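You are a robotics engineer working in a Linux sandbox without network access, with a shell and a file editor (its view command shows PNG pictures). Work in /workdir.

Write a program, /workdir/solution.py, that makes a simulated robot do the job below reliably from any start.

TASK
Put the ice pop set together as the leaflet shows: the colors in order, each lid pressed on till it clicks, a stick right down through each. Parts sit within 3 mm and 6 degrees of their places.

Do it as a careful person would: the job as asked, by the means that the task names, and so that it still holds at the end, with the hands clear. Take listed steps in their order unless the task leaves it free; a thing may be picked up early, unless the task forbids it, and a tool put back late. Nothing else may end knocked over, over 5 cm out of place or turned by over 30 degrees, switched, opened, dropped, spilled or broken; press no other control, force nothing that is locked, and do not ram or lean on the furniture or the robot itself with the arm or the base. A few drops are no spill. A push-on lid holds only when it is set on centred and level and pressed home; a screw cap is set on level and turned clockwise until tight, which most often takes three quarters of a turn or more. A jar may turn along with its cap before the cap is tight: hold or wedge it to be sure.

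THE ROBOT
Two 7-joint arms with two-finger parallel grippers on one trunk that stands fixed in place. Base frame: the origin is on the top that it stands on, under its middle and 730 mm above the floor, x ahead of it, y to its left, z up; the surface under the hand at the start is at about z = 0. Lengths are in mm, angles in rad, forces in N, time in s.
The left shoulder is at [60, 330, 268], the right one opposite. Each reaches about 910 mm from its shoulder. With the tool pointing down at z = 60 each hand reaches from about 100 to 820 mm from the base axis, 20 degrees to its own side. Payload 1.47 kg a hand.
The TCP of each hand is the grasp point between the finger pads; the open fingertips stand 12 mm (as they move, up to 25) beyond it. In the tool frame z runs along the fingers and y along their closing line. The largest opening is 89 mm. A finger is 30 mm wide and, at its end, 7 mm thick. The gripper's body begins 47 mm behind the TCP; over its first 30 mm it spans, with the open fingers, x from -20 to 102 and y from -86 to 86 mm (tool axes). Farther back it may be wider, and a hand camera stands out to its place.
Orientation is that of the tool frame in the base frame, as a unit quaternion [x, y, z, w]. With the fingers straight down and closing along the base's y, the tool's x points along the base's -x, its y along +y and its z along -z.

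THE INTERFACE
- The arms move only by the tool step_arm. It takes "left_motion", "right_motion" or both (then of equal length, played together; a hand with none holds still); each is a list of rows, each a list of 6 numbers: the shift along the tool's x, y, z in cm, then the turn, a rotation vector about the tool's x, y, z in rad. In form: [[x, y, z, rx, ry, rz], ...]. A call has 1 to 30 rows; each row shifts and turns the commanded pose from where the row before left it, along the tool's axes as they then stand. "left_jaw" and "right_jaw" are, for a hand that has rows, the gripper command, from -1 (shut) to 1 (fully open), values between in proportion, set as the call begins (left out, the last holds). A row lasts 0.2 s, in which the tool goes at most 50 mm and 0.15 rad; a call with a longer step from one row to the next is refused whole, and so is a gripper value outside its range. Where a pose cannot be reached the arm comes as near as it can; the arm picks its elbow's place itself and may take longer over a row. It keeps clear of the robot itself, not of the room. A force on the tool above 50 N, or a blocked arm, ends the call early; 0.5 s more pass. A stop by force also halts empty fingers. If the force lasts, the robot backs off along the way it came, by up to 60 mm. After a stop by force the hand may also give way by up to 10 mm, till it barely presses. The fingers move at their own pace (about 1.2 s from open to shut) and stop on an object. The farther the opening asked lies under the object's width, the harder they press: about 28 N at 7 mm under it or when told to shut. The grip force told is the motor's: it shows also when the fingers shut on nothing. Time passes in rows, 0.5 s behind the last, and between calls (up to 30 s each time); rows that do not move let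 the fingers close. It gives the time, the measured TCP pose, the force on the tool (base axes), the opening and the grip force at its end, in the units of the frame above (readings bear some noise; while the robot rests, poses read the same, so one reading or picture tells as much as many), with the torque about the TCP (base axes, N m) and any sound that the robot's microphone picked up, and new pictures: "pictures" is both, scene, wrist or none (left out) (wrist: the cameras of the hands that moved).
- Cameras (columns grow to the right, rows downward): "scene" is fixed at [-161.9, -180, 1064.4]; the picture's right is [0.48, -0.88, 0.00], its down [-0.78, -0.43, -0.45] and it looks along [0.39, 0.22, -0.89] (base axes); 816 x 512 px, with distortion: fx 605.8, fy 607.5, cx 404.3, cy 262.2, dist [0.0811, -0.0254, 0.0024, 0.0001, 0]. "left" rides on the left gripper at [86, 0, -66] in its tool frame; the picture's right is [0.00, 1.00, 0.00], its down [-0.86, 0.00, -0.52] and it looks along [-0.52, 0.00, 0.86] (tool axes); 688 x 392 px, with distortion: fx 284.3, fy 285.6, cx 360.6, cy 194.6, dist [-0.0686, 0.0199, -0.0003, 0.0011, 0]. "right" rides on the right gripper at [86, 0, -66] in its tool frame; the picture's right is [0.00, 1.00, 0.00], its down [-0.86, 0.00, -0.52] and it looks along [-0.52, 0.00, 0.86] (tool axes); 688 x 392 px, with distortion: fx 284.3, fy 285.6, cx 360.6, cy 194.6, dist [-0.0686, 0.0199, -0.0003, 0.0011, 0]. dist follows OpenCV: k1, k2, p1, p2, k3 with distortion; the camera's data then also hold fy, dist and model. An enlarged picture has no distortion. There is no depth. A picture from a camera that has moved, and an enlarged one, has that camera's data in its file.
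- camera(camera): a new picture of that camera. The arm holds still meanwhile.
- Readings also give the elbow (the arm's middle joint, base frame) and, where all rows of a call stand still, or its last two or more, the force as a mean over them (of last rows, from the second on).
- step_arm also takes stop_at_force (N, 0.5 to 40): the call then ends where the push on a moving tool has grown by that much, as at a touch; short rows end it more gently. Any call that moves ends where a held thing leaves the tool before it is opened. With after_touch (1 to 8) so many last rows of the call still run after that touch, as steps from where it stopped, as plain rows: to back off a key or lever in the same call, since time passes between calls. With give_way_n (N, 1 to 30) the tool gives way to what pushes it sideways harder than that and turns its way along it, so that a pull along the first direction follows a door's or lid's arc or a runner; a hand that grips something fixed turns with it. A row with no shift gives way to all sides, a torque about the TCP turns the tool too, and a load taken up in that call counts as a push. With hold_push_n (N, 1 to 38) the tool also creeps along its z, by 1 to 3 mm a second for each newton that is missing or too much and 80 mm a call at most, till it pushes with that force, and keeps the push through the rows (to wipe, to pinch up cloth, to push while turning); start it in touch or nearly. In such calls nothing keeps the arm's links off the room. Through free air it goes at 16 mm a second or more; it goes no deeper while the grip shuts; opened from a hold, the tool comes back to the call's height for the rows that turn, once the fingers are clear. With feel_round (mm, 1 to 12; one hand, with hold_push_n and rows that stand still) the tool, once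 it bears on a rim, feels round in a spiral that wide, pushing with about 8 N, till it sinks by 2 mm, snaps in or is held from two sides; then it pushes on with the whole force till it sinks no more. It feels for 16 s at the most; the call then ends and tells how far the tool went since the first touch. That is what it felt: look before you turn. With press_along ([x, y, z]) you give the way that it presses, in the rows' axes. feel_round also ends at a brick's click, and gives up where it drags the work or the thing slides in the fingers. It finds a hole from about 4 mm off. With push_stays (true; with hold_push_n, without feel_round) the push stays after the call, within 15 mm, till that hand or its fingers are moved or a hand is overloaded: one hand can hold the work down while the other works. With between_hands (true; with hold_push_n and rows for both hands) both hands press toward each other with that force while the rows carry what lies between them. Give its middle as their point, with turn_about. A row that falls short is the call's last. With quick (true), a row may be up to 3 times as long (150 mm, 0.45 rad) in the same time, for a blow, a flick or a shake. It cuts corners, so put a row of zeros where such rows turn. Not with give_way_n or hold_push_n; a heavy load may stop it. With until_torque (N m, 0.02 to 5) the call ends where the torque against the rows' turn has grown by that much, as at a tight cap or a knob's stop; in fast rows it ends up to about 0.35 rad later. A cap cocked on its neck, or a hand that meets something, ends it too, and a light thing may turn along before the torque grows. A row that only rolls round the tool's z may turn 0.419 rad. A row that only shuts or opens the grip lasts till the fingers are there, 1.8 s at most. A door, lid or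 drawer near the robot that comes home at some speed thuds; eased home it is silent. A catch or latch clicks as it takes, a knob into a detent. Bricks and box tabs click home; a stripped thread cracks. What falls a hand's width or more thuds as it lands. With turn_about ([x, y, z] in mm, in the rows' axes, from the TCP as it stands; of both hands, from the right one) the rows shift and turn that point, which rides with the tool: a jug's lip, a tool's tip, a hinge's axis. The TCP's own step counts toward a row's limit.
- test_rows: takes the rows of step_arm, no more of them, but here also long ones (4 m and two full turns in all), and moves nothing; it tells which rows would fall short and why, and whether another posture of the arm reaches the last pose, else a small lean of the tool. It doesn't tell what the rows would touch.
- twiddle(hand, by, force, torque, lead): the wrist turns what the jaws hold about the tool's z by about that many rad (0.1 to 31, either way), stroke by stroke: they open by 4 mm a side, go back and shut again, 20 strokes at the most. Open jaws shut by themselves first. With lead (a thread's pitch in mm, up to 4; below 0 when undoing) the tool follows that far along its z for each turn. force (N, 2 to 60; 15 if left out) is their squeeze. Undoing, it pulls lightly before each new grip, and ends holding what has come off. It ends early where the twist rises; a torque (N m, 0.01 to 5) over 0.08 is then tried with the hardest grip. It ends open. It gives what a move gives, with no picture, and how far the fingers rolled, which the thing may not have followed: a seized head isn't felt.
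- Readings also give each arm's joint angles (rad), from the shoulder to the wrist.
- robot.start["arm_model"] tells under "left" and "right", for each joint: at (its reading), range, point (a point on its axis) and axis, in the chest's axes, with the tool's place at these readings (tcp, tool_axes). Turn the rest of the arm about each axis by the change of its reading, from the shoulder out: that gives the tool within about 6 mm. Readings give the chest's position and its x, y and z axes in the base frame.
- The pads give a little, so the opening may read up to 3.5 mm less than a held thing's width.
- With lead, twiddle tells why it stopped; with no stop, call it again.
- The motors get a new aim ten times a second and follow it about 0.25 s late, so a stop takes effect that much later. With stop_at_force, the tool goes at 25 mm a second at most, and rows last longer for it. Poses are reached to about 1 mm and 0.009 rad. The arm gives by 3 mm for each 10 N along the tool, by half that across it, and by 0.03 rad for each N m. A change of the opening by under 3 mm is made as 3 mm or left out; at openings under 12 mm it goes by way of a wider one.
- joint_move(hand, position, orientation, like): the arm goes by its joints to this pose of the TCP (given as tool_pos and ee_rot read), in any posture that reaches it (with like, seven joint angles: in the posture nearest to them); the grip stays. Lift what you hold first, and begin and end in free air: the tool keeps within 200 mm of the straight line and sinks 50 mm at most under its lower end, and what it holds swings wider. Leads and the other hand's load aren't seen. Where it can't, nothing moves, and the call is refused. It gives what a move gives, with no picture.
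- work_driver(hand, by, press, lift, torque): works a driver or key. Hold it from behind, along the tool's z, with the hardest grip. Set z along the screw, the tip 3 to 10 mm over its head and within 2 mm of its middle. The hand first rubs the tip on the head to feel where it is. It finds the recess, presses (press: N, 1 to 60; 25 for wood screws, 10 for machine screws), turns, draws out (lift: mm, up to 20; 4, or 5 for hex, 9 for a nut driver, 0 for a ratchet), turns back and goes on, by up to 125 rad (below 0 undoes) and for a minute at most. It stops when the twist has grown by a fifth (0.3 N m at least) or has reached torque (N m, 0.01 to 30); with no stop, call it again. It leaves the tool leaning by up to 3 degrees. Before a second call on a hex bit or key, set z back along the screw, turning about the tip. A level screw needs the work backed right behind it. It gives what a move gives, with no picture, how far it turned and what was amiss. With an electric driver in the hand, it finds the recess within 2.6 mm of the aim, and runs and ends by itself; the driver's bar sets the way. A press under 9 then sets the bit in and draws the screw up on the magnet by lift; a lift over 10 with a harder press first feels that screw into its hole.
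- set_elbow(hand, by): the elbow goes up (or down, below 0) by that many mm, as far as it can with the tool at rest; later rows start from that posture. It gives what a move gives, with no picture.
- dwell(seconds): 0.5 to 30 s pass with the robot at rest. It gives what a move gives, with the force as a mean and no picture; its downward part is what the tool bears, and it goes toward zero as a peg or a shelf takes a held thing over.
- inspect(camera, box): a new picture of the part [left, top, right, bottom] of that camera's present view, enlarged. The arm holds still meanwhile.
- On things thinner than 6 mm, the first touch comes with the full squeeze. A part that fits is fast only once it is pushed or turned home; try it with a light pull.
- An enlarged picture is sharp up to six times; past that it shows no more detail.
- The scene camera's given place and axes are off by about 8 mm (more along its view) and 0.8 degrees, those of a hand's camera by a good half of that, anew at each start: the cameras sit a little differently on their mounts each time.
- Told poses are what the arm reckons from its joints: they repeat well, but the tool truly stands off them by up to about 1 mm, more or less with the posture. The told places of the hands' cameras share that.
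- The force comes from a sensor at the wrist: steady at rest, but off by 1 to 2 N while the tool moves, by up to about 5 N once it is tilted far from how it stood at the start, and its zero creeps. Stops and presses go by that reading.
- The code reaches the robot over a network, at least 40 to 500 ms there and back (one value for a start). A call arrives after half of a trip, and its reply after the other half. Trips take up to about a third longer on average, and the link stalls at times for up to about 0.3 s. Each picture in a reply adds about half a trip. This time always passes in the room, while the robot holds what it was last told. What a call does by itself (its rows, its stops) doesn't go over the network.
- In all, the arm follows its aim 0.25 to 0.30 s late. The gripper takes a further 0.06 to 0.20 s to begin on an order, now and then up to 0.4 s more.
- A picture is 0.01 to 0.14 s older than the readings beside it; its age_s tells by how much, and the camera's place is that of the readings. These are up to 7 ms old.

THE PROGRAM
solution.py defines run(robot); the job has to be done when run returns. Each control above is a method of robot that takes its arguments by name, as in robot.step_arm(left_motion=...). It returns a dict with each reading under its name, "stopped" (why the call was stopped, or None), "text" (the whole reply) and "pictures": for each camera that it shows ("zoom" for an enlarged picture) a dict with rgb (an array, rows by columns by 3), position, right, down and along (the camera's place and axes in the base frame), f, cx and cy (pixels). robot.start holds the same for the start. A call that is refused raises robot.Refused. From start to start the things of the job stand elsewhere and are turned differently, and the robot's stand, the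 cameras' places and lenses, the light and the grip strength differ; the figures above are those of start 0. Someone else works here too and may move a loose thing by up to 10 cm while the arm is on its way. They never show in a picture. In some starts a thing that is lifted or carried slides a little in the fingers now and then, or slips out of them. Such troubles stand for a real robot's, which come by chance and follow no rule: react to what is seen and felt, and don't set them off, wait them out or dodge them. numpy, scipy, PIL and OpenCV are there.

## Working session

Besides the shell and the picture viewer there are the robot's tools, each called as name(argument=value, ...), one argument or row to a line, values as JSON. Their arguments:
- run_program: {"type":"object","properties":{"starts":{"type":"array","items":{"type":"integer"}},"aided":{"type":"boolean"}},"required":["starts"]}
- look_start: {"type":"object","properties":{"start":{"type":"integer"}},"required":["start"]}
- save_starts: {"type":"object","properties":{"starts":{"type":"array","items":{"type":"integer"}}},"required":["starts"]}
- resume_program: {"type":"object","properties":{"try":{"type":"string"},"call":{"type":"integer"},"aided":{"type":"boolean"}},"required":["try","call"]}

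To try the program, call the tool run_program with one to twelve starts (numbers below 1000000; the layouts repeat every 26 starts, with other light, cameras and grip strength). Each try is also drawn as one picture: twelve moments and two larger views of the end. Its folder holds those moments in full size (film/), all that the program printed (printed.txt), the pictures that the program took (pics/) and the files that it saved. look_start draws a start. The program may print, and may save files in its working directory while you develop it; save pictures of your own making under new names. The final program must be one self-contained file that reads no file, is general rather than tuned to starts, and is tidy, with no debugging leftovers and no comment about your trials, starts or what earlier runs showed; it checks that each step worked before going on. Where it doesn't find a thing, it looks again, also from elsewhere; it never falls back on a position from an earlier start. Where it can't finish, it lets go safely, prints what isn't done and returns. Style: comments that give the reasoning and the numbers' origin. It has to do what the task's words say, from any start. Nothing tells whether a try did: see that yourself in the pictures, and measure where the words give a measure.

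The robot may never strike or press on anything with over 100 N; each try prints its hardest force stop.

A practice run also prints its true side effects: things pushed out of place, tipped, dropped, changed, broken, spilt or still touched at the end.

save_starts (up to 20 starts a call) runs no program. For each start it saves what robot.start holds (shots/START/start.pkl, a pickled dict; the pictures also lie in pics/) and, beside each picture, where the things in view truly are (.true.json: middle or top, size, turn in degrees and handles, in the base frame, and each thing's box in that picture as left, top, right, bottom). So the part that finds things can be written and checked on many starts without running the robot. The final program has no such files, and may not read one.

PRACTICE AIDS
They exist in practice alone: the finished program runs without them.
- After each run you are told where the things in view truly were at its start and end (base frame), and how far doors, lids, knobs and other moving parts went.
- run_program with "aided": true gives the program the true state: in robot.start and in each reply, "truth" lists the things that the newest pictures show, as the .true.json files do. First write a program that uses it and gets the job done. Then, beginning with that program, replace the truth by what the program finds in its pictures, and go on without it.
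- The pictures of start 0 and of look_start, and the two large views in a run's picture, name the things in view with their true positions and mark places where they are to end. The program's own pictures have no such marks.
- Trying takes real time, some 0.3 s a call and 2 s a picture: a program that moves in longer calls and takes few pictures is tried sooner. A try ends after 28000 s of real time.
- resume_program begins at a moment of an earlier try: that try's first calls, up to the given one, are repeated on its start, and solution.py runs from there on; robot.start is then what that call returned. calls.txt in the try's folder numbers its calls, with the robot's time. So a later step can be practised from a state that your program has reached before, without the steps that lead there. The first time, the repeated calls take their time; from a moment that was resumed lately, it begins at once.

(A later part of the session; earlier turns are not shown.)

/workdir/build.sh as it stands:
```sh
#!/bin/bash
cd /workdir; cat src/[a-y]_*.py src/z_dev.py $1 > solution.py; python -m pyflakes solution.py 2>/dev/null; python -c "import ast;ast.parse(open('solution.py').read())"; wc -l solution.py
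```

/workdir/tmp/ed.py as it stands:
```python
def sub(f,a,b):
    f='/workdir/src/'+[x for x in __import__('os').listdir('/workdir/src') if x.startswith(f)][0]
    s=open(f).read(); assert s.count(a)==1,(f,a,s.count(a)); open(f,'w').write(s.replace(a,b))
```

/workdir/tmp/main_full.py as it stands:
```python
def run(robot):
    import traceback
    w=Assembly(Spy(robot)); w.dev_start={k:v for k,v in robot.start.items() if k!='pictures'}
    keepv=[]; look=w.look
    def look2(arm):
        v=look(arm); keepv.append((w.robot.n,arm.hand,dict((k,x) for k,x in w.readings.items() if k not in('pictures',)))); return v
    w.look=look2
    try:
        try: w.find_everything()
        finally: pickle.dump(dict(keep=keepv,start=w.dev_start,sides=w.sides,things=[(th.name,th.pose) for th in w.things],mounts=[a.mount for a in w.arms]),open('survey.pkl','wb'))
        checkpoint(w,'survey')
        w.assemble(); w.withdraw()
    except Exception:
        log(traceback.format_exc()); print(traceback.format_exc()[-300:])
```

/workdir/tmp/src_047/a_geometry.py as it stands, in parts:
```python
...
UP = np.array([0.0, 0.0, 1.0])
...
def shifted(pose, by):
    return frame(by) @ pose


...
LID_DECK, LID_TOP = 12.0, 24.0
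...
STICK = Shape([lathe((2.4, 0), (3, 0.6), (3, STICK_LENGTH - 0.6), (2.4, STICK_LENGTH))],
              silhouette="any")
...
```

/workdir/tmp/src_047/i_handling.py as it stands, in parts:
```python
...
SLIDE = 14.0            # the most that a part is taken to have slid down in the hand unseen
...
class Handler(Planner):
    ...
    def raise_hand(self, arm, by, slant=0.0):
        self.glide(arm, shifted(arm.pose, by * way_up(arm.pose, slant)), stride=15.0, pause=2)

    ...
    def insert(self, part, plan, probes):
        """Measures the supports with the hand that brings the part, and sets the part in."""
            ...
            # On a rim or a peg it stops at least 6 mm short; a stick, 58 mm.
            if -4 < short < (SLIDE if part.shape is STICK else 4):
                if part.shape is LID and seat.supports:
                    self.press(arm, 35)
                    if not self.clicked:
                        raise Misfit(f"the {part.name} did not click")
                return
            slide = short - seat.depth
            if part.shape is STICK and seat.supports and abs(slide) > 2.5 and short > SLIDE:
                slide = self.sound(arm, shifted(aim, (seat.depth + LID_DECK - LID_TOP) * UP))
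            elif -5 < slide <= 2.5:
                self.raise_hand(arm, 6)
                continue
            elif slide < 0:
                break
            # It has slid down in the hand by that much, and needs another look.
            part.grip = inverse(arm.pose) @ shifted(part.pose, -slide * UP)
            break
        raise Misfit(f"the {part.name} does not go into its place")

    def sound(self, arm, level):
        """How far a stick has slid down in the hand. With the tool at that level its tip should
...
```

run_program(
  starts=[52,53,54,55,56,57,58,59,60,61,62,63],
)

```text
start 52: the simulator could not run this start; take another

start 53: the program ran to its end; ended at 1371 s after 759 calls; force stops 0; side effects: none; picture: runs/047_start53/film.png
truly, at the start (base frame, mm): drip tray middle [286.0, 97.0, 9.0], turned -95.0 degrees; end stand middle [210.0, 334.0, 41.0], turned 157.0 degrees; end stand middle [250.0, 435.0, 41.0], turned -83.0 degrees; rack plate middle [416.0, 67.0, 5.0], turned -91.0 degrees; red pop mold middle [489.0, 193.0, 40.0], turned -85.0 degrees; wooden stick middle [381.0, -170.0, 73.0], turned -91.0 degrees; orange pop mold middle [157.0, 443.0, 40.0], turned 25.0 degrees; wooden stick middle [381.0, -206.0, 73.0], turned -91.0 degrees; yellow pop mold middle [475.0, 338.0, 40.0], turned -9.0 degrees; wooden stick middle [380.0, -242.0, 73.0], turned -91.0 degrees; green pop mold middle [165.0, 139.0, 40.0], turned -111.0 degrees; wooden stick middle [380.0, -278.0, 73.0], turned -91.0 degrees; purple pop mold middle [289.0, 350.0, 40.0], turned -106.0 degrees; wooden stick middle [379.0, -314.0, 73.0], turned -91.0 degrees; red mold lid middle [260.0, -182.0, 12.0], turned -110.0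 degrees; green mold lid middle [156.0, -19.0, 12.0], turned -90.0 degrees
truly, at the end (base frame, mm): drip tray middle [286.0, 97.0, 9.0], turned -95.0 degrees; end stand middle [274.0, -40.0, 45.0], turned 85.0 degrees; end stand middle [298.0, 235.0, 45.0], turned -95.0 degrees; rack plate middle [286.0, 98.0, 77.0], turned -95.0 degrees; red pop mold middle [293.0, 197.0, 60.0], turned -48.0 degrees; wooden stick middle [276.0, -1.0, 92.0], turned -81.0 degrees; orange pop mold middle [291.0, 147.0, 60.0], turned -116.0 degrees; wooden stick middle [281.0, 47.0, 92.0], turned -86.0 degrees; yellow pop mold middle [286.0, 98.0, 60.0], turned -77.0 degrees; wooden stick middle [287.0, 97.0, 92.0], turned -80.0 degrees; green pop mold middle [281.0, 48.0, 60.0], turned -109.0 degrees; wooden stick middle [291.0, 146.0, 92.0], turned -79.0 degrees; purple pop mold middle [277.0, -1.0, 60.0], turned -126.0 degrees; wooden stick middle [293.0, 196.0, 92.0], turned -79.0 degrees; red mold lid middle [293.0, 197.0, 103.0], turned -131.0 degrees; orange mold lid middle [291.0, 147.0, 103.0], turned 114.0 degrees

start 54: the program ran to its end; ended at 1691 s after 830 calls; force stops 0; side effects: none; picture: runs/047_start54/film.png
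truly, at the start (base frame, mm): drip tray middle [310.0, -40.0, 9.0], turned -90.0 degrees; end stand middle [426.0, 184.0, 41.0], turned 6.0 degrees; end stand middle [479.0, 110.0, 41.0], turned -156.0 degrees; rack plate middle [421.0, -98.0, 5.0], turned -87.0 degrees; red pop mold middle [219.0, 128.0, 40.0], turned -82.0 degrees; wooden stick middle [384.0, -291.0, 73.0], turned -91.0 degrees; orange pop mold middle [207.0, 42.0, 40.0], turned -167.0 degrees; wooden stick middle [384.0, -327.0, 73.0], turned -91.0 degrees; yellow pop mold middle [241.0, 204.0, 40.0], turned -147.0 degrees; wooden stick middle [384.0, -363.0, 73.0], turned -91.0 degrees; green pop mold middle [487.0, 393.0, 40.0], turned -53.0 degrees; wooden stick middle [383.0, -399.0, 73.0], turned -91.0 degrees; purple pop mold middle [359.0, 352.0, 40.0], turned -49.0 degrees; wooden stick middle [383.0, -435.0, 73.0], turned -91.0 degrees; red mold lid middle [209.0, -187.0, 12.0], turned -62.0 degrees; orange mold lid middle [199.0, -449.0, 12.0], turned -152.0 degrees
truly, at the end (base frame, mm): drip tray middle [310.0, -39.0, 9.0], turned -90.0 degrees; end stand middle [309.0, 99.0, 45.0], turned -90.0 degrees; end stand middle [310.0, -177.0, 45.0], turned -90.0 degrees; rack plate middle [310.0, -39.0, 77.0], turned -90.0 degrees; red pop mold middle [309.0, 62.0, 60.0], turned -111.0 degrees; wooden stick middle [309.0, -140.0, 92.0], turned -60.0 degrees; orange pop mold middle [308.0, 11.0, 60.0], turned 178.0 degrees; wooden stick middle [310.0, -90.0, 92.0], turned -73.0 degrees; yellow pop mold middle [309.0, -40.0, 60.0], turned -162.0 degrees; wooden stick middle [308.0, -41.0, 92.0], turned -75.0 degrees; green pop mold middle [310.0, -89.0, 60.0], turned -155.0 degrees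; wooden stick middle [309.0, 11.0, 92.0], turned -74.0 degrees; purple pop mold middle [309.0, -140.0, 60.0], turned -105.0 degrees; wooden stick middle [308.0, 62.0, 92.0], turned -75.0 degrees; red mold lid middle [309.0, 62.0, 103.0], turned -118.0 degrees; orange mold lid middle [308.0, 11.0, 103.0], turned -46.0 degrees

start 55: the program ran to its end; ended at 1506 s after 797 calls; force stops 0; side effects: none; picture: runs/047_start55/film.png
truly, at the start (base frame, mm): drip tray middle [307.0, -136.0, 9.0], turned -46.0 degrees; end stand middle [309.0, 113.0, 41.0], turned -120.0 degrees; end stand middle [-115.0, 163.0, 41.0], turned -128.0 degrees; rack plate middle [359.0, -41.0, 5.0], turned -44.0 degrees; red pop mold middle [107.0, 199.0, 40.0], turned -131.0 degrees; wooden stick middle [541.0, -204.0, 73.0], turned -30.0 degrees; orange pop mold middle [181.0, -179.0, 40.0], turned 131.0 degrees; wooden stick middle [572.0, -222.0, 73.0], turned -30.0 degrees; yellow pop mold middle [222.0, 150.0, 40.0], turned 76.0 degrees; wooden stick middle [604.0, -240.0, 73.0], turned -30.0 degrees; green pop mold middle [64.0, -181.0, 40.0], turned -167.0 degrees; wooden stick middle [635.0, -258.0, 73.0], turned -30.0 degrees; purple pop mold middle [143.0, 63.0, 40.0], turned 52.0 degrees; wooden stick middle [666.0, -276.0, 73.0], turned -30.0 degrees; red mold lid middle [406.0, -328.0, 12.0], turned -55.0 degrees; orange mold lid middle [398.0, -525.0, 12.0], turned -26.0 degrees
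truly, at the end (base frame, mm): drip tray middle [308.0, -136.0, 9.0], turned -46.0 degrees; end stand middle [404.0, -236.0, 45.0], turned 134.0 degrees; end stand middle [212.0, -37.0, 45.0], turned -46.0 degrees; rack plate middle [308.0, -137.0, 77.0], turned -46.0 degrees; red pop mold middle [238.0, -66.0, 60.0], turned -93.0 degrees; wooden stick middle [378.0, -208.0, 92.0], turned -31.0 degrees; orange pop mold middle [273.0, -101.0, 60.0], turned 151.0 degrees; wooden stick middle [342.0, -172.0, 92.0], turned -59.0 degrees; yellow pop mold middle [309.0, -137.0, 60.0], turned -42.0 degrees; wooden stick middle [310.0, -137.0, 91.0], turned -46.0 degrees; green pop mold middle [342.0, -173.0, 60.0], turned 56.0 degrees; wooden stick middle [273.0, -101.0, 92.0], turned -30.0 degrees; purple pop mold middle [378.0, -208.0, 60.0], turned -25.0 degrees; wooden stick middle [238.0, -66.0, 92.0], turned -16.0 degrees; red mold lid middle [238.0, -66.0, 103.0], turned -25.0 degrees; orange mold lid middle [273.0, -101.0, 103.0], turned 64.0 degrees

start 56: the simulator could not run this start; take another

start 57: the program ran to its end; ended at 1348 s after 834 calls; force stops 0; side effects: none; picture: runs/047_start57/film.png
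truly, at the start (base frame, mm): drip tray middle [304.0, -42.0, 9.0], turned -92.0 degrees; end stand middle [341.0, 195.0, 41.0], turned -10.0 degrees; end stand middle [317.0, 330.0, 41.0], turned -154.0 degrees; rack plate middle [445.0, -35.0, 5.0], turned 87.0 degrees; red pop mold middle [226.0, 176.0, 40.0], turned -177.0 degrees; wooden stick middle [418.0, -234.0, 73.0], turned -92.0 degrees; orange pop mold middle [179.0, -108.0, 40.0], turned 147.0 degrees; wooden stick middle [417.0, -270.0, 73.0], turned -92.0 degrees; wooden stick middle [415.0, -305.0, 73.0], turned -92.0 degrees; green pop mold middle [95.0, 216.0, 40.0], turned 56.0 degrees; wooden stick middle [414.0, -341.0, 73.0], turned -92.0 degrees; purple pop mold middle [163.0, 33.0, 40.0], turned 60.0 degrees; wooden stick middle [412.0, -377.0, 73.0], turned -92.0 degrees; red mold lid middle [320.0, -318.0, 12.0], turned -107.0 degrees; orange mold lid middle [232.0, -483.0, 12.0], turned -6.0 degrees; yellow mold lid middle [268.0, -398.0, 12.0], turned 119.0 degrees
truly, at the end (base frame, mm): drip tray middle [304.0, -42.0, 9.0], turned -92.0 degrees; end stand middle [298.0, -179.0, 45.0], turned -92.0 degrees; end stand middle [309.0, 96.0, 45.0], turned 88.0 degrees; rack plate middle [304.0, -42.0, 77.0], turned 88.0 degrees; red pop mold middle [309.0, 58.0, 60.0], turned -167.0 degrees; wooden stick middle [301.0, -142.0, 92.0], turned -64.0 degrees; orange pop mold middle [304.0, 8.0, 60.0], turned 133.0 degrees; wooden stick middle [301.0, -90.0, 91.0], turned -89.0 degrees; yellow pop mold middle [304.0, -42.0, 60.0], turned -2.0 degrees; wooden stick middle [304.0, -42.0, 92.0], turned -76.0 degrees; green pop mold middle [301.0, -91.0, 60.0], turned 41.0 degrees; wooden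 stick middle [305.0, 8.0, 92.0], turned -77.0 degrees; purple pop mold middle [301.0, -141.0, 60.0], turned 58.0 degrees; wooden stick middle [308.0, 57.0, 92.0], turned -77.0 degrees; red mold lid middle [309.0, 58.0, 103.0], turned -113.0 degrees; orange mold lid middle [304.0, 8.0, 103.0], turned 128.0 degrees

start 58: the program ran to its end; ended at 1316 s after 793 calls; force stops 0; side effects: none; picture: runs/047_start58/film.png
truly, at the start (base frame, mm): drip tray middle [244.0, -138.0, 9.0], turned -50.0 degrees; end stand middle [-118.0, 86.0, 41.0], turned 8.0 degrees; end stand middle [54.0, -137.0, 41.0], turned 163.0 degrees; rack plate middle [358.0, -60.0, 5.0], turned -34.0 degrees; red pop mold middle [212.0, 104.0, 40.0], turned -100.0 degrees; wooden stick middle [506.0, -227.0, 73.0], turned -28.0 degrees; orange pop mold middle [223.0, -337.0, 40.0], turned 158.0 degrees; wooden stick middle [538.0, -245.0, 73.0], turned -28.0 degrees; yellow pop mold middle [89.0, 74.0, 40.0], turned 80.0 degrees; wooden stick middle [570.0, -262.0, 73.0], turned -28.0 degrees; green pop mold middle [128.0, -240.0, 40.0], turned -59.0 degrees; wooden stick middle [601.0, -279.0, 73.0], turned -28.0 degrees; purple pop mold middle [92.0, 196.0, 40.0], turned 8.0 degrees; wooden stick middle [633.0, -296.0, 73.0], turned -28.0 degrees; red mold lid middle [469.0, -372.0, 12.0], turned -43.0 degrees; orange mold lid middle [317.0, -541.0, 12.0], turned 121.0 degrees
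truly, at the end (base frame, mm): drip tray middle [244.0, -138.0, 9.0], turned -51.0 degrees; end stand middle [157.0, -31.0, 45.0], turned 130.0 degrees; end stand middle [332.0, -244.0, 45.0], turned 129.0 degrees; rack plate middle [244.0, -138.0, 77.0], turned -50.0 degrees; red pop mold middle [181.0, -61.0, 60.0], turned -74.0 degrees; wooden stick middle [308.0, -216.0, 92.0], turned -21.0 degrees; orange pop mold middle [212.0, -99.0, 60.0], turned 78.0 degrees; wooden stick middle [274.0, -177.0, 92.0], turned -51.0 degrees; yellow pop mold middle [244.0, -138.0, 60.0], turned 117.0 degrees; wooden stick middle [244.0, -138.0, 92.0], turned -35.0 degrees; green pop mold middle [274.0, -176.0, 60.0], turned -4.0 degrees; wooden stick middle [211.0, -100.0, 92.0], turned -20.0 degrees; purple pop mold middle [309.0, -215.0, 60.0], turned -132.0 degrees; wooden stick middle [181.0, -62.0, 92.0], turned -4.0 degrees; red mold lid middle [181.0, -61.0, 103.0], turned 88.0 degrees; orange mold lid middle [212.0, -99.0, 103.0], turned -138.0 degrees

start 59: the program ran to its end; ended at 1345 s after 772 calls; force stops 0; side effects: none; picture: runs/047_start59/film.png
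truly, at the start (base frame, mm): drip tray middle [309.0, -21.0, 9.0], turned -89.0 degrees; end stand middle [544.0, 290.0, 41.0], turned -174.0 degrees; end stand middle [268.0, 192.0, 41.0], turned -111.0 degrees; rack plate middle [431.0, -92.0, 5.0], turned -80.0 degrees; red pop mold middle [354.0, 229.0, 40.0], turned 15.0 degrees; wooden stick middle [431.0, -307.0, 73.0], turned -107.0 degrees; orange pop mold middle [185.0, 39.0, 40.0], turned -98.0 degrees; wooden stick middle [420.0, -341.0, 73.0], turned -107.0 degrees; yellow pop mold middle [83.0, 79.0, 40.0], turned -26.0 degrees; wooden stick middle [410.0, -376.0, 73.0], turned -107.0 degrees; green pop mold middle [413.0, 136.0, 40.0], turned -170.0 degrees; wooden stick middle [399.0, -410.0, 73.0], turned -107.0 degrees; purple pop mold middle [191.0, 225.0, 40.0], turned -60.0 degrees; wooden stick middle [388.0, -444.0, 73.0], turned -107.0 degrees; red mold lid middle [294.0, -285.0, 12.0], turned -94.0 degrees; orange mold lid middle [185.0, -521.0, 12.0], turned 165.0 degrees
truly, at the end (base frame, mm): drip tray middle [310.0, -21.0, 9.0], turned -89.0 degrees; end stand middle [308.0, 117.0, 45.0], turned 91.0 degrees; end stand middle [311.0, -159.0, 45.0], turned -89.0 degrees; rack plate middle [310.0, -21.0, 77.0], turned -89.0 degrees; red pop mold middle [308.0, 79.0, 60.0], turned -15.0 degrees; wooden stick middle [311.0, -121.0, 92.0], turned -59.0 degrees; orange pop mold middle [310.0, 28.0, 60.0], turned -82.0 degrees; wooden stick middle [310.0, -71.0, 91.0], turned -74.0 degrees; yellow pop mold middle [310.0, -20.0, 60.0], turned -24.0 degrees; wooden stick middle [311.0, -21.0, 92.0], turned -73.0 degrees; green pop mold middle [310.0, -71.0, 60.0], turned -168.0 degrees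; wooden stick middle [309.0, 28.0, 92.0], turned -75.0 degrees; purple pop mold middle [311.0, -121.0, 60.0], turned 61.0 degrees; wooden stick middle [308.0, 78.0, 92.0], turned -76.0 degrees; red mold lid middle [308.0, 79.0, 103.0], turned -111.0 degrees; orange mold lid middle [310.0, 28.0, 103.0], turned -44.0 degrees

start 60: the program ran to its end; ended at 1406 s after 808 calls; force stops 0; side effects: none; picture: runs/047_start60/film.png
truly, at the start (base frame, mm): drip tray middle [318.0, -136.0, 9.0], turned -90.0 degrees; end stand middle [204.0, -154.0, 41.0], turned 1.0 degrees; rack plate middle [421.0, -168.0, 5.0], turned -89.0 degrees; red pop mold middle [339.0, 191.0, 40.0], turned 159.0 degrees; wooden stick middle [505.0, -376.0, 73.0], turned -115.0 degrees; orange pop mold middle [432.0, 216.0, 40.0], turned -44.0 degrees; wooden stick middle [490.0, -409.0, 73.0], turned -115.0 degrees; yellow pop mold middle [96.0, 198.0, 40.0], turned -39.0 degrees; wooden stick middle [475.0, -441.0, 73.0], turned -115.0 degrees; green pop mold middle [507.0, 213.0, 40.0], turned 12.0 degrees; wooden stick middle [460.0, -474.0, 73.0], turned -115.0 degrees; wooden stick middle [445.0, -507.0, 73.0], turned -115.0 degrees; red mold lid middle [336.0, -353.0, 12.0], turned -82.0 degrees; orange mold lid middle [146.0, -450.0, 12.0], turned 81.0 degrees; yellow mold lid middle [258.0, -484.0, 12.0], turned 22.0 degrees; green mold lid middle [129.0, -258.0, 12.0], turned 161.0 degrees
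truly, at the end (base frame, mm): drip tray middle [318.0, -136.0, 9.0], turned -90.0 degrees; end stand middle [318.0, -273.0, 45.0], turned 90.0 degrees; end stand middle [318.0, 2.0, 45.0], turned -90.0 degrees; rack plate middle [317.0, -136.0, 77.0], turned -90.0 degrees; red pop mold middle [317.0, -37.0, 60.0], turned 132.0 degrees; wooden stick middle [318.0, -236.0, 91.0], turned -91.0 degrees; orange pop mold middle [316.0, -87.0, 60.0], turned -59.0 degrees; wooden stick middle [317.0, -187.0, 92.0], turned -72.0 degrees; yellow pop mold middle [316.0, -136.0, 60.0], turned -53.0 degrees; wooden stick middle [316.0, -136.0, 92.0], turned -59.0 degrees; green pop mold middle [317.0, -187.0, 60.0], turned -5.0 degrees; wooden stick middle [316.0, -86.0, 92.0], turned -60.0 degrees; purple pop mold middle [317.0, -236.0, 60.0], turned -123.0 degrees; wooden stick middle [317.0, -37.0, 92.0], turned -60.0 degrees; red mold lid middle [317.0, -37.0, 103.0], turned 58.0 degrees; orange mold lid middle [316.0, -87.0, 103.0], turned -127.0 degrees

start 61: the simulator could not run this start; take another

start 62: the simulator could not run this start; take another

start 63: the simulator could not run this start; take another
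```

```bash
cd /workdir; python tmp/sm.py 047 | cut -c1-600
```

```text
047_start52:  cal:plate 4 0.98 cal:plate 4 0.95 survey#66 a<-15 a< rP> rM< [#167 red mold missing] rM>37~! rM>
   t 444.7 cpu 84
047_start53:  cal:plate 4 0.98 cal:plate 4 0.96 survey#66 a<-23 a<-30 rP< rM> oM<-30 yM< gM> pM>15 rL< oL>-30~ oL< yL>-30~ yL< gL< pL> i> i> i> i> i<
  SEEN left [0.11, -1.2] [0.17, 1.03] [-1.82, 1.01] [-1.8, -0.8] [-0.74, 0.31] [4.0, 3.79, 3.86, 4.0, 4.0]
  NUDGE yellow lid left [-1.17, -1.73, -0.0] left [0.41, 0.2, -0.0] force [-0.1, 0.0, 0.6]
  NUDGE green lid left [0.64, -1.86, -0.0] left [0.14, 0.18, 0.1] force [-0.1, -0.2, 0.8]
  SEEN left [0.1, -1.25] [0.13, 0.98] [-0.33, 0.81] [-0.16, -0.03] [-0.59, 0.32] [3.98, 3.88, 3.91, 4.0, 3.85]
  low: id stand 0.41/0.40; id stand 0.42/0.43
   t 1337.6 cpu 253
047_start54:  cal:plate 4 0.98 cal:plate 4 0.98 survey#65 a> a< rP> rM> oM> yM> gM< pM< rL< oL>-30~ oL< yL<-23~ yL< gL>-30~ gL< pL> i> i> i> i> i>
  SEEN right [-1.56, -0.21] [-1.06, -0.35] [-2.46, -0.64] [-0.9, 1.46] [0.61, 2.73] [4.0, 3.95, 4.0, 4.0, 3.85]
  NUDGE yellow lid right [0.65, -2.46, -0.0] left [-0.22, 0.04, -0.1] force [-0.2, 0.7, 0.2]
  NUDGE green lid right [-1.46, -0.91, 0.0] left [-0.72, -0.03, -0.1] force [0.5, 0.8, 0.3]
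  NUDGE purple lid right [-2.73, 0.59, 0.0] left [-0.36, 0.04, -0.1] force [0.6, 0.7, 0.3]
  SEEN right [-1.48, -0.19] [-1.11, -0.3] [0.47, 0.13] [-0.09, 1.78] [0.22, -0.51] [4.0, 3.88, 3.86, 4.0, 3.99]
  NUDGE green lid right [-1.78, -0.1, 0.0] left [0.1, -0.38, 0.2] force [0.2, 0.5, 0.1]
  SEEN right [-1.21, -0.4] [-0.94, -0.61] [0.56, -0.21] [-0.08, 0.2] [0.43, 0.21] [4.0, 3.78, 3.81, 4.0, 4.0]
  low: #530 green lid 0.48
   t 1656.3 cpu 269
047_start55:  cal:plate 4 0.97 cal:plate 4 0.95 survey#67 a< [#93 left hand has no proper hold of stand] a<-30 a< rP> rM<-23 oM<15 yM> gM>-30 pM> rL> oL> yL> gL< pL> i> i> i> i> i>
  SEEN right [1.2, -0.86] [-0.41, 0.08] [0.05, 1.78] [1.53, 2.26] [0.71, 0.79] [4.0, 4.0, 4.0, 3.79, 3.91]
  NUDGE yellow lid right [-1.31, -1.21, -0.0] left [0.09, -0.23, 0.1] force [1.1, 0.3, 1.9]
  NUDGE green lid right [-2.68, -0.48, -0.0] left [0.43, -0.32, -0.0] force [-0.1, 0.4, -0.6]
  SEEN right [1.56, -1.28] [0.01, -0.3] [1.11, 1.27] [0.0, -0.81] [1.22, 0.54] [4.0, 4.0, 3.94, 3.89, 3.93]
  NUDGE red lid right [-0.17, 2.01, 0.0] left [-0.24, -0.01, 0.1] force [-0.2, 0.3, -0.5]
  SEEN right [0.16, -0.28] [0.01, -0.52] [1.02, 1.08] [-0.16, -0.9] [1.09, 0.45] [4.0, 4.0, 3.95, 3.65, 3.99]
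  low: id stand 0.45/0.46
   t 1471.7 cpu 274
047_start56:  cal:plate 4 0.93 cal:plate 4 0.97 survey#64 a< a< rP> rM<-23 oM> yM<-15 gM< pM< rL> oL<-30~ oL< yL< gL> pL> i< i> i> i> i>
  SEEN right [2.09, -0.42] [1.86, 2.35] [0.33, 0.34] [0.77, 0.76] [2.9, 0.05] [4.0, 3.71, 4.0, 3.84, 4.0]
   t 1169.8 cpu 212
047_start57:  cal:plate 4 0.96 cal:plate 4 0.98 survey#65 a< a< rP> rM>? [#157 right hand cannot get down to red mold] rM> oM< yM> gM<-30 pM< rL< oL> yL>-23~ yL< [#446 yellow lid misfit] gL>-30~ gL< pL> [#580 purple lid misfit] i> i> i> i> i>
  SEEN right [-0.68, 2.27] [-0.31, 2.47] [0.06, 1.1] [1.64, 1.39] [1.53, 1.97] [4.0, 4.0, 4.0, 4.0, 4.0]
  NUDGE red lid right [-2.3, -0.58, 0.0] left [0.34, -0.06, -0.1] force [-0.1, 0.2, 2.6]
  NUDGE orange lid right [-2.48, -0.2, 0.0] left [-0.53, 0.11, -0.1] force [0.3, 0.2, 2.3]
  NUDGE green lid right [-1.31, 1.7, -0.0] left [-0.41, -0.34, 0.2] force [0.0, 0.3, -0.3]
  NUDGE purple lid right [-1.9, 1.61, -0.0] left [-0.33, 0.19, -0.0] force [0.9, -0.2, 2.0]
  SEEN right [0.17, 1.34] [0.18, -1.21] [-0.01, 0.73] [-0.32, -0.3] [0.32, 1.24] [4.0, 3.9, 4.0, 3.94, 3.94]
  low: #529 green lid 0.48
   t 1315.2 cpu 262
047_start58:  cal:plate 4 1.00 cal:plate 4 0.99 survey#71 a<15 a<! rP<! rM> oM<-23 yM> gM>-23 pM<-30 rL> oL> yL> [#442 yellow lid misfit] gL> pL> i> i> i> i> [#653 stick misfit] [#670 stick misfit] i> [#713 stick misfit]
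  SEEN right [1.07, 1.08] [-0.21, 0.53] [-0.27, 2.26] [-0.86, 2.66] [1.11, 1.17] [3.97, 4.0, 4.0, 3.88, 4.0]
  NUDGE yellow lid right [-1.56, -1.65, 0.0] left [-0.57, -0.1, -0.0] force [0.4, 0.1, -0.1]
  NUDGE green lid right [-1.49, -2.36, 0.0] left [-0.22, -0.25, 0.3] force [0.3, 0.0, -0.1]
  SEEN right [0.92, 0.09] [-0.36, -0.31] [0.56, 0.06] [-0.8, -0.96] [1.04, 0.61] [4.0, 4.0, 4.0, 3.58, 4.0]
  low: id stick block 0.47/0.22; id stand 0.46/0.52; id stick block 0.48/0.44
   t 1277.9 cpu 264
047_start59:  cal:plate 4 0.99 cal:plate 4 0.99 survey#65 a< a> rP< rM< oM< yM> gM> pM>-23 rL< oL> yL<-23~ yL< gL<-23~ gL< pL> i> i> i> i> i>
  SEEN right [0.45, 2.42] [0.59, -0.19] [-0.98, 1.63] [0.89, 2.14] [0.62, 1.09] [4.0, 3.99, 3.91, 4.0, 4.0]
  NUDGE red lid right [-2.43, 0.43, 0.0] left [0.19, -0.27, -0.1] force [0.0, -0.4, -0.7]
  NUDGE yellow lid right [-1.63, -0.99, -0.0] left [-0.19, -0.69, -0.0] force [0.0, -0.7, -0.8]
  NUDGE green lid right [-2.15, 0.87, 0.0] left [-0.22, -0.03, -0.1] force [0.2, -0.5, -0.8]
  SEEN right [-0.05, -0.27] [0.77, 0.74] [-0.59, 1.04] [-0.14, 0.53] [0.7, 1.1] [4.0, 4.0, 3.93, 3.54, 4.0]
  low: #146 rack plate 0.51; #146 rack plate 0.53; #146 rack plate 0.53
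   t 1312.4 cpu 252
047_start60:  cal:plate 4 0.96 cal:plate 4 0.96 survey#63 a> a< rP> rM> oM> yM<-30 gM< pM< rL> oL>-30~ oL< [#400 orange lid misfit] yL> gL<60~ gL> pL> i> i> i> i> i>
  SEEN right [1.46, 2.39] [-1.06, 2.92] [0.36, 2.67] [0.94, 1.23] [-0.96, 2.76] [4.0, 3.54, 3.85, 3.85, 3.43]
  NUDGE red lid right [-2.41, 1.44, -0.0] left [-0.64, -0.26, -0.2] force [2.1, 0.5, 0.7]
  NUDGE orange lid right [-2.91, -1.08, -0.0] left [0.28, 0.12, -0.3] force [3.3, 0.7, 0.6]
  NUDGE yellow lid right [-2.67, 0.33, -0.0] left [-0.1, -0.56, 0.1] force [2.1, 0.7, 0.7]
  NUDGE purple lid right [-2.75, -0.98, -0.0] left [-0.24, 0.24, 0.1] force [3.5, 0.5, 0.7]
  SEEN right [0.93, -0.46] [0.94, -1.41] [-0.07, -1.26] [0.97, -0.79] [0.05, -1.16] [3.82, 3.46, 3.61, 3.52, 3.6]
  low: id orange lid 0.49/0.40; #236 rack plate 0.51; #236 rack plate 0.54; #290 rack plate 0.49; #290 rack plate 0.50; #496 green lid 0.54
   t 1373.5 cpu 266
047_start61:  cal:plate 4 0.98 cal:plate 4 0.98 survey#71 a> a<-30 rP> rM<-15 oM< yM>-23 gM< [#265 green mold missing] gM< pM< rL< oL< yL>-30~ yL< gL> pL< i> i> i>
  low: id rack plate 0.49/0.29; id stand 0.46/0.18
   t 1226.3 cpu 224
047_start62:  cal:plate 4 1.00 cal:plate 4 1.00 survey#64 a> a> rP< rM< oM< yM> gM< pM< rL>
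  low: id rack plate 0.48/0.40; id stand 0.43/0.24
   t 496.9 cpu 78
047_start63:  cal:plate 4 0.98 cal:plate 4 0.98 survey#64 a< [#87 stand DROP] a< a<-30~ a> rP< rM>
   t 407.2 cpu 90
```

```bash
cd /workdir && for s in 52 56 61 62 63; do echo == $s; ls -la --time-style=full-iso runs/047_start$s | grep -v cp_ | awk '{print $5,$7,$9}' | tr '\n' ';'; echo; tail -3 runs/047_start$s/log.txt | cut -c1-200; tail -2 runs/047_start$s/calls.txt 2>/dev/null; cat runs/047_start$s/printed.txt 2>/dev/null | tail -3; done; for s in 53 54 55 57 58 59 60; do ls -la --time-style=full-iso runs/047_start$s/{survey.pkl,log.txt} | awk '{print $7,$9}' | tr '\n' ' '; echo; done; df -h /workdir /tmp; free -m; du -sh runs
```

```text
== 52
  ;4096 11:30:44.682784924 .;4096 11:21:24.670761304 ..;20480 11:32:40.354789803 .link;4096 11:52:46.194840663 cases;4096 11:31:02.192360087 fits;33847 11:32:45.854790035 log.txt;4096 11:32:40.330789802 pics;0 11:21:07.325135465 printed.txt;135140 11:21:06.914783172 solution.py;24177 11:27:37.924680074 survey.pkl;
   #247 t=485.6 step_ r [250.8, 124.5, 111.8] F [0.2, 0.2, 0.5] gap 47.2 q [1.16, 0.23, 0.01, 2.11, 0.01, 0.81, 2.62] {'right_jaw': 0.05855855855855863}  
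   #248 t=490.1 step_ r [250.6, 123.9, 159.1] F [0.0, 0.3, 0.5] gap 47.2 q [1.16, 0.16, 0.01, 2.06, 0.01, 0.93, 2.62]   
   #249 inspect right [228, 113, 488, 260]
== 56
  ;4096 12:00:38.229363817 .;4096 11:21:24.670761304 ..;36864 12:01:15.602862149 .link;4096 12:01:24.346862518 cases;4096 12:00:38.226860573 fits;99860 12:06:30.030875411 log.txt;12288 12:01:15.590862149 pics;0 11:21:07.518760580 printed.txt;135140 11:21:07.107315780 solution.py;24131 11:27:20.681570420 survey.pkl;
   #701 t=1210.5 joint r [316.5, 251.9, 220.9] F [-0.2, -0.5, -0.1] gap 31.8 q [1.15, 0.61, 0.01, 1.22, -0.01, 1.32, 2.58]   
   #703 inspect right [275, 109, 454, 211]
measure red lid share 0.88 pose [318.0, 252.5, 91.0, 53.6, 0.0, 0.0] change [0.7, -1.0, 0.0, -0.0, -0.0, 0.0]
== 61
  ;4096 12:01:04.810861694 .;4096 11:21:24.670761304 ..;36864 12:01:15.566862148 .link;4096 12:00:53.374861212 cases;4096 12:01:04.318861673 fits;90095 12:01:15.578384151 log.txt;12288 12:00:53.186205565 pics;0 11:20:48.836567181 printed.txt;135140 11:20:48.246375949 solution.py;24237 11:27:45.644881866 survey.pkl;
CHECKPOINT 640 stick t 1226.3 cpu 224
PLAN stick right tilt 0 width 6 cost 0.23  [440.5, -239.1, 139.7, 62.9, 0.0, 180.0] [310.2, 60.0, 158.7, 59.5, -0.0, -180.0]
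   #641 t=1244.4 step_ r [310.8, 108.6, 218.8] F [-0.6, 0.2, -0.1] gap 22.1 q [0.97, 0.12, 0.09, 1.92, -0.02, 1.09, 0.02] {'right_jaw': -0.5045045045045045}  
== 62
  ;4096 11:30:50.648266220 .;4096 11:21:24.670761304 ..;20480 11:31:09.122785955 .link;4096 11:31:13.042786120 cases;4096 11:31:00.090785574 fits;45679 11:31:12.322786090 log.txt;4096 11:31:08.985766966 pics;0 11:20:49.127614649 printed.txt;135140 11:20:48.518286694 solution.py;24186 11:26:28.272159314 survey.pkl;
   #314 t=522.7 joint r [356.5, -95.2, 232.7] F [-0.2, -0.1, 0.2] gap 15.2 q [0.66, -0.3, 0.01, 2.34, 0.0, 1.11, -0.9]   
   #315 t=523.8 joint r [356.8, -95.4, 172.3] F [-0.2, 0.1, 0.2] gap 15.2 q [0.65, -0.23, 0.01, 2.45, 0.0, 0.92, -0.9]   
   #317 inspect right [241, 35, 497, 180]
== 63
  ;4096 11:30:44.331348652 .;4096 11:21:24.670761304 ..;20480 11:32:40.358789803 .link;4096 11:31:03.050785699 cases;4096 11:31:03.338785711 fits;35926 11:32:45.354790014 log.txt;4096 11:32:40.294789801 pics;0 11:21:05.610746829 printed.txt;135140 11:21:05.238417493 solution.py;24198 11:27:17.263989336 survey.pkl;
   #269 t=449.2 step_ r [254.4, -144.3, 111.5] F [-0.7, -0.5, 0.7] gap 46.8 q [0.74, -0.53, 0.01, 2.89, 0.02, 0.78, -0.99] {'right_jaw': 0.05855855855855863}  
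   #270 t=453.5 step_ r [254.3, -144.3, 158.8] F [-0.6, -0.3, 0.6] gap 46.8 q [0.74, -0.65, 0.01, 2.81, 0.02, 0.97, -0.99]   
   #271 inspect right [226, 116, 491, 267]
12:09:27.410882893 runs/047_start53/log.txt 11:27:55.544085626 runs/047_start53/survey.pkl 
12:11:58.754889276 runs/047_start54/log.txt 11:27:59.867924209 runs/047_start54/survey.pkl 
12:11:09.654887205 runs/047_start55/log.txt 11:27:59.993134928 runs/047_start55/survey.pkl 
12:09:44.906883631 runs/047_start57/log.txt 11:26:33.252151986 runs/047_start57/survey.pkl 
12:09:50.546883869 runs/047_start58/log.txt 11:27:34.919418304 runs/047_start58/survey.pkl 
12:09:35.762883245 runs/047_start59/log.txt 11:27:54.895893332 runs/047_start59/survey.pkl 
12:10:33.482885680 runs/047_start60/log.txt 11:27:46.566777412 runs/047_start60/survey.pkl 
Filesystem      Size  Used Avail Use% Mounted on
/dev/vda        252G  6.4G   75G   8% /
/dev/vda        252G  6.4G   75G   8% /
               total        used        free      shared  buff/cache   available
Mem:            3984         409        3431          13         395        3575
Swap:              0           0           0
4.8G	runs
```

```bash
cd /workdir && python - <<'EOF'
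import sys; sys.path.insert(0,'/workdir/tmp')
from ed import sub
sub('b', "@functools.lru_cache(maxsize=32)", "@functools.lru_cache(maxsize=2)")
sub('b', "@functools.lru_cache(maxsize=8)", "@functools.lru_cache(maxsize=4)")
EOF
python tmp/mem.py | grep -v -E "^fits 0|^identify [a-z]"; MALLOC_TRIM_THRESHOLD_=100000 python tmp/mem.py | grep -v -E "^fits 0|^identify [a-z]"
```

```text
import (94, 95)
views 8 (171, 171)
identify (217, 223) 19.631587266921997
fits (159, 240) 8.235399723052979
import (94, 95)
views 8 (151, 170)
identify (181, 209) 36.06780672073364
fits (123, 217) 11.85950779914856
```

```bash
cd /workdir && grep -n -E "PLAN stick|TROUBLE|touch stick|sound|measure stick|placed stick" runs/047_start58/log.txt | tail -42 | cut -c1-170; grep -n -B12 -A12 "no proper hold" runs/047_start55/log.txt | cut -c1-200
```

```text
853:placed stick off seat [-0.1, -0.0, -0.0, 45.2, -0.2, 0.2] in tray [-98.8, 2.3, 24.0, -134.4, -0.2, 0.2]
855:PLAN stick right tilt 0 width 6 cost 0.19  [602.9, -277.5, 139.7, 152.1, -0.0, -180.0] [214.6, -97.8, 158.7, 159.4, 0.0, -180.0]
860:measure stick share 1.00 pose [601.7, -278.6, 5.0, 152.1, -0.3, 1.4] change [-0.2, -1.8, 0.0, -0.0, -0.3, 1.4]
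866:measure stick share 1.00 pose [601.0, -278.4, 5.0, 152.1, -0.7, 1.3] change [-0.1, 0.3, -0.0, 0.0, -0.4, -0.0]
882:measure stick share 1.00 pose [285.6, -49.3, 200.2, 159.8, -0.1, -0.2] change [0.1, 0.8, 0.0, 0.0, -0.2, -0.3]
889:touch stick off [-0.75, -0.02, -0.43]
893:measure stick share 0.99 pose [212.5, -98.3, 24.0, 160.0, -0.1, 0.2] change [0.1, -0.4, 0.0, -0.0, -0.1, 0.2]
895:placed stick off seat [-0.4, 1.3, -0.0, 60.5, -0.1, 0.2] in tray [-49.9, 1.6, 24.0, -149.8, -0.1, 0.2]
897:PLAN stick right tilt 0 width 6 cost 0.68  [571.1, -260.7, 139.7, 152.1, -0.0, -180.0] [246.8, -136.1, 158.7, 144.8, 0.0, -180.0]
902:measure stick share 1.00 pose [568.9, -261.2, 5.0, 152.1, -0.0, 0.1] change [1.6, 1.3, -0.0, -0.0, -0.0, 0.1]
909:measure stick share 1.00 pose [568.7, -260.8, 5.0, 152.1, -0.2, 0.0] change [0.0, -0.2, 0.0, 0.0, -0.1, -0.0]
925:measure stick share 1.00 pose [329.1, -193.1, 260.1, 145.0, 0.3, -0.1] change [0.0, 0.7, 0.0, 0.0, -0.2, -0.1]
933:touch stick off [-0.1, 0.26, -0.1]
937:measure stick share 1.00 pose [245.5, -135.0, 24.0, 145.0, -0.0, -0.1] change [0.0, 0.6, 0.0, 0.0, -0.0, -0.1]
939:placed stick off seat [0.6, 0.6, 0.0, 60.2, -0.0, -0.1] in tray [-0.6, 3.5, 24.0, -164.8, -0.0, -0.1]
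941:PLAN stick right tilt 0 width 6 cost 0.79  [539.3, -243.8, 139.7, 152.1, -0.0, -180.0] [278.0, -173.4, 158.7, 129.6, 0.0, -180.0]
946:measure stick share 1.00 pose [537.0, -243.7, 5.0, 152.1, -0.0, -0.1] change [1.9, 1.1, -0.0, 0.0, -0.0, -0.1]
952:measure stick share 0.99 pose [537.1, -243.9, 5.0, 152.1, -0.1, -0.1] change [-0.3, 0.2, 0.0, 0.0, -0.1, -0.0]
966:measure stick share 1.00 pose [332.8, -128.8, 149.1, 129.3, 0.3, -0.0] change [0.1, 0.8, 0.0, 0.0, -0.1, -0.2]
973:touch stick off [0.16, 0.62, 88.4]
978:sound -0.07
979:TROUBLE in place the stick does not go into its place
989:measure stick share 0.99 pose [333.1, -128.6, 149.7, 129.3, 0.5, 0.1] change [0.0, 0.2, 0.0, 0.0, -0.3, -0.1]
996:touch stick off [0.12, 0.95, 88.08]
1002:sound -0.11
1003:TROUBLE in place the stick does not go into its place
1013:measure stick share 1.00 pose [333.0, -128.9, 149.9, 129.3, 0.7, -0.1] change [0.0, -0.1, 0.0, 0.0, -0.1, -0.1]
1021:touch stick off [0.5, 0.05, -0.31]
1025:measure stick share 0.93 pose [277.7, -172.7, 24.0, 129.3, -0.1, -0.1] change [1.0, -0.1, -0.0, 0.0, -0.1, -0.1]
1027:placed stick off seat [0.3, 0.3, 0.0, 89.8, -0.1, -0.1] in tray [49.0, 4.1, 24.0, 179.6, -0.1, -0.1]
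1029:PLAN stick right tilt 0 width 6 cost 0.02  [507.4, -227.0, 139.7, 107.1, -0.0, -180.0] [309.1, -214.0, 158.7, 114.0, 0.0, -180.0]
1034:measure stick share 0.95 pose [505.4, -226.7, 5.0, 152.1, -0.1, -0.2] change [1.6, 1.1, 0.0, 0.0, -0.1, -0.2]
1040:measure stick share 0.81 pose [504.9, -225.4, 5.0, 152.1, -0.5, -0.5] change [0.1, -0.1, -0.0, 0.0, -0.4, -0.4]
1042:measure stick share 0.82 pose [505.2, -226.2, 5.0, 152.1, -0.2, -0.3] change [0.1, -0.1, -0.0, 0.0, -0.1, -0.1]
1055:measure stick share 1.00 pose [330.5, -260.1, 149.1, 159.3, 0.4, 0.3] change [0.1, 0.9, 0.0, -0.0, -0.9, 0.2]
1063:touch stick off [0.48, -0.07, 87.9]
1068:sound -0.11
1069:TROUBLE in place the stick does not go into its place
1079:measure stick share 1.00 pose [330.5, -260.5, 149.4, 159.3, 0.4, 0.4] change [0.0, 0.1, 0.0, -0.0, -0.1, 0.1]
1086:touch stick off [0.55, -0.64, -0.19]
1090:measure stick share 0.94 pose [309.2, -213.2, 24.0, 159.3, -0.2, -0.3] change [1.2, -0.1, -0.0, 0.0, -0.2, -0.3]
1092:placed stick off seat [0.1, 0.7, 0.0, 105.3, -0.2, -0.3] in tray [100.2, 2.4, 24.0, -150.5, -0.2, -0.3]
145-measure tray share 1.00 pose [306.7, -136.1, -0.0, -45.9, -0.0, 0.0] change [0.0, 1.8, -0.0, -0.2, 0.0, 0.0]
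146-      fit picture 4
147-vantage [35.0, 70.0, 0.0] 0.89 14.37
148-   #87 t=209.6 joint l [185.1, 36.8, 167.2] F [0.2, -0.1, -0.8] gap 11.9 q [1.2, -0.44, -0.03, 2.65, -0.01, 0.94, 1.96]   
149-   #89 inspect left [107, 104, 610, 391]
150-measure stand share 0.92 pose [184.6, 36.3, 100.0, 134.5, -0.0, 0.3] change [0.5, -0.3, 0.3, -0.1, -0.3, -0.3]
151-      fit picture 5
152-   #90 t=212.7 joint l [210.6, -37.4, 167.0] F [-0.2, -0.3, -0.5] gap 11.9 q [1.19, -0.16, -0.0, 2.4, -0.01, 0.9, 1.96]   
153-test_rows every row is in reach
154-   #92 t=215.0 step_ l [211.0, -36.7, 99.3] F [0.2, 0.1, 0.0] gap 5.4 q [1.18, -0.03, 0.01, 2.48, -0.0, 0.68, 1.96]   
155-   #93 t=216.2 step_ l [211.4, -37.0, 98.7] F [0.5, 0.2, 0.6] gap 5.4 q [1.17, -0.03, 0.01, 2.48, -0.01, 0.68, 1.95] {'stop_at_force': 5.0} stopped in row 2 (left hand): the force on the tool chan
156-touch stand off [0.53, 0.19, 27.47]
157:TROUBLE the left hand has no proper hold of the stand
158-   #94 t=218.5 step_ l [211.0, -37.0, 211.2] F [-0.1, 0.3, -0.2] gap 0.0 q [1.15, -0.22, 0.03, 2.33, 0.0, 1.03, 1.95]  stopped in row 8 (left hand): the held thing left the tool; the commanded p 
159-   #95 t=219.7 step_ l [211.0, -37.0, 211.1] F [0.3, -0.2, -0.1] gap 0.0 q [1.15, -0.22, 0.03, 2.33, 0.0, 1.03, 1.95] {'left_jaw': -1.0}  
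160-   #96 t=221.2 step_ l [211.0, -37.0, 211.1] F [0.1, -0.1, -0.2] gap 0.0 q [1.15, -0.22, 0.03, 2.33, 0.0, 1.03, 1.95]   
161-   #97 t=223.6 joint l [76.8, 104.4, 536.3] F [-0.1, -0.1, -0.4] gap 0.0 q [1.41, -0.55, 0.04, 1.6, 0.02, 2.09, 0.93]   
162-   #98 t=225.7 joint l [-109.0, 188.5, 540.1] F [0.1, 0.1, -0.1] gap 0.0 q [2.35, -0.55, 0.04, 1.58, 0.02, 2.11, -0.04]   
163-   #99 t=227.9 joint r [268.3, -445.6, 482.7] F [1.2, -0.3, 0.1] gap 9.2 q [-0.3, -0.58, -0.01, 1.8, -0.17, 2.0, 0.68]   
164-   #100 t=230.1 joint r [290.8, -233.3, 427.0] F [0.6, -0.4, -0.1] gap 9.2 q [0.73, -0.6, 0.0, 2.01, -0.32, 1.89, 1.34]   
165-   #101 t=232.3 joint r [126.6, -79.4, 375.1] F [0.7, -0.4, -0.2] gap 9.2 q [1.69, -0.63, 0.07, 2.23, -0.45, 1.76, 1.96]   
166-   #103 camera right 
167-   #104 t=237.2 joint r [189.7, -105.3, 375.4] F [0.9, 0.1, -0.1] gap 9.2 q [1.02, -1.23, 0.01, 2.64, 0.02, 1.19, -0.02]   
168-   #106 camera right 
169-   #107 t=241.2 joint r [303.3, -300.7, 436.9] F [0.4, -0.5, -0.2] gap 9.2 q [0.1, -1.0, 0.0, 2.29, 0.01, 1.5, -0.01]   
```

```bash
cd /workdir && python - <<'EOF'
import sys; sys.path.insert(0,'/workdir/tmp')
from ed import sub
sub('i', """            if part.shape is STICK and seat.supports and abs(slide) > 2.5 and short > SLIDE:
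                slide = self.sound(arm, shifted(aim, (seat.depth + LID_DECK - LID_TOP) * UP))
            elif -5 < slide <= 2.5:
                self.raise_hand(arm, 6)
                continue
            elif slide < 0:
                break
""", """            if -5 < slide <= 2.5:       # it is on the rim, or on the bevel inside that
                self.raise_hand(arm, 6)
                continue
            if part.shape is STICK and seat.supports and short > SLIDE:
                slide = self.sound(arm, shifted(aim, (seat.depth + LID_DECK - LID_TOP) * UP))
            elif slide < 0:
                break
""")
EOF
./build.sh tmp/main_full.py; rm -rf runs/0[0-2]*/pics runs/03[0-6]*/pics; du -sh runs
```

```text
2524 solution.py
3.1G	runs
```

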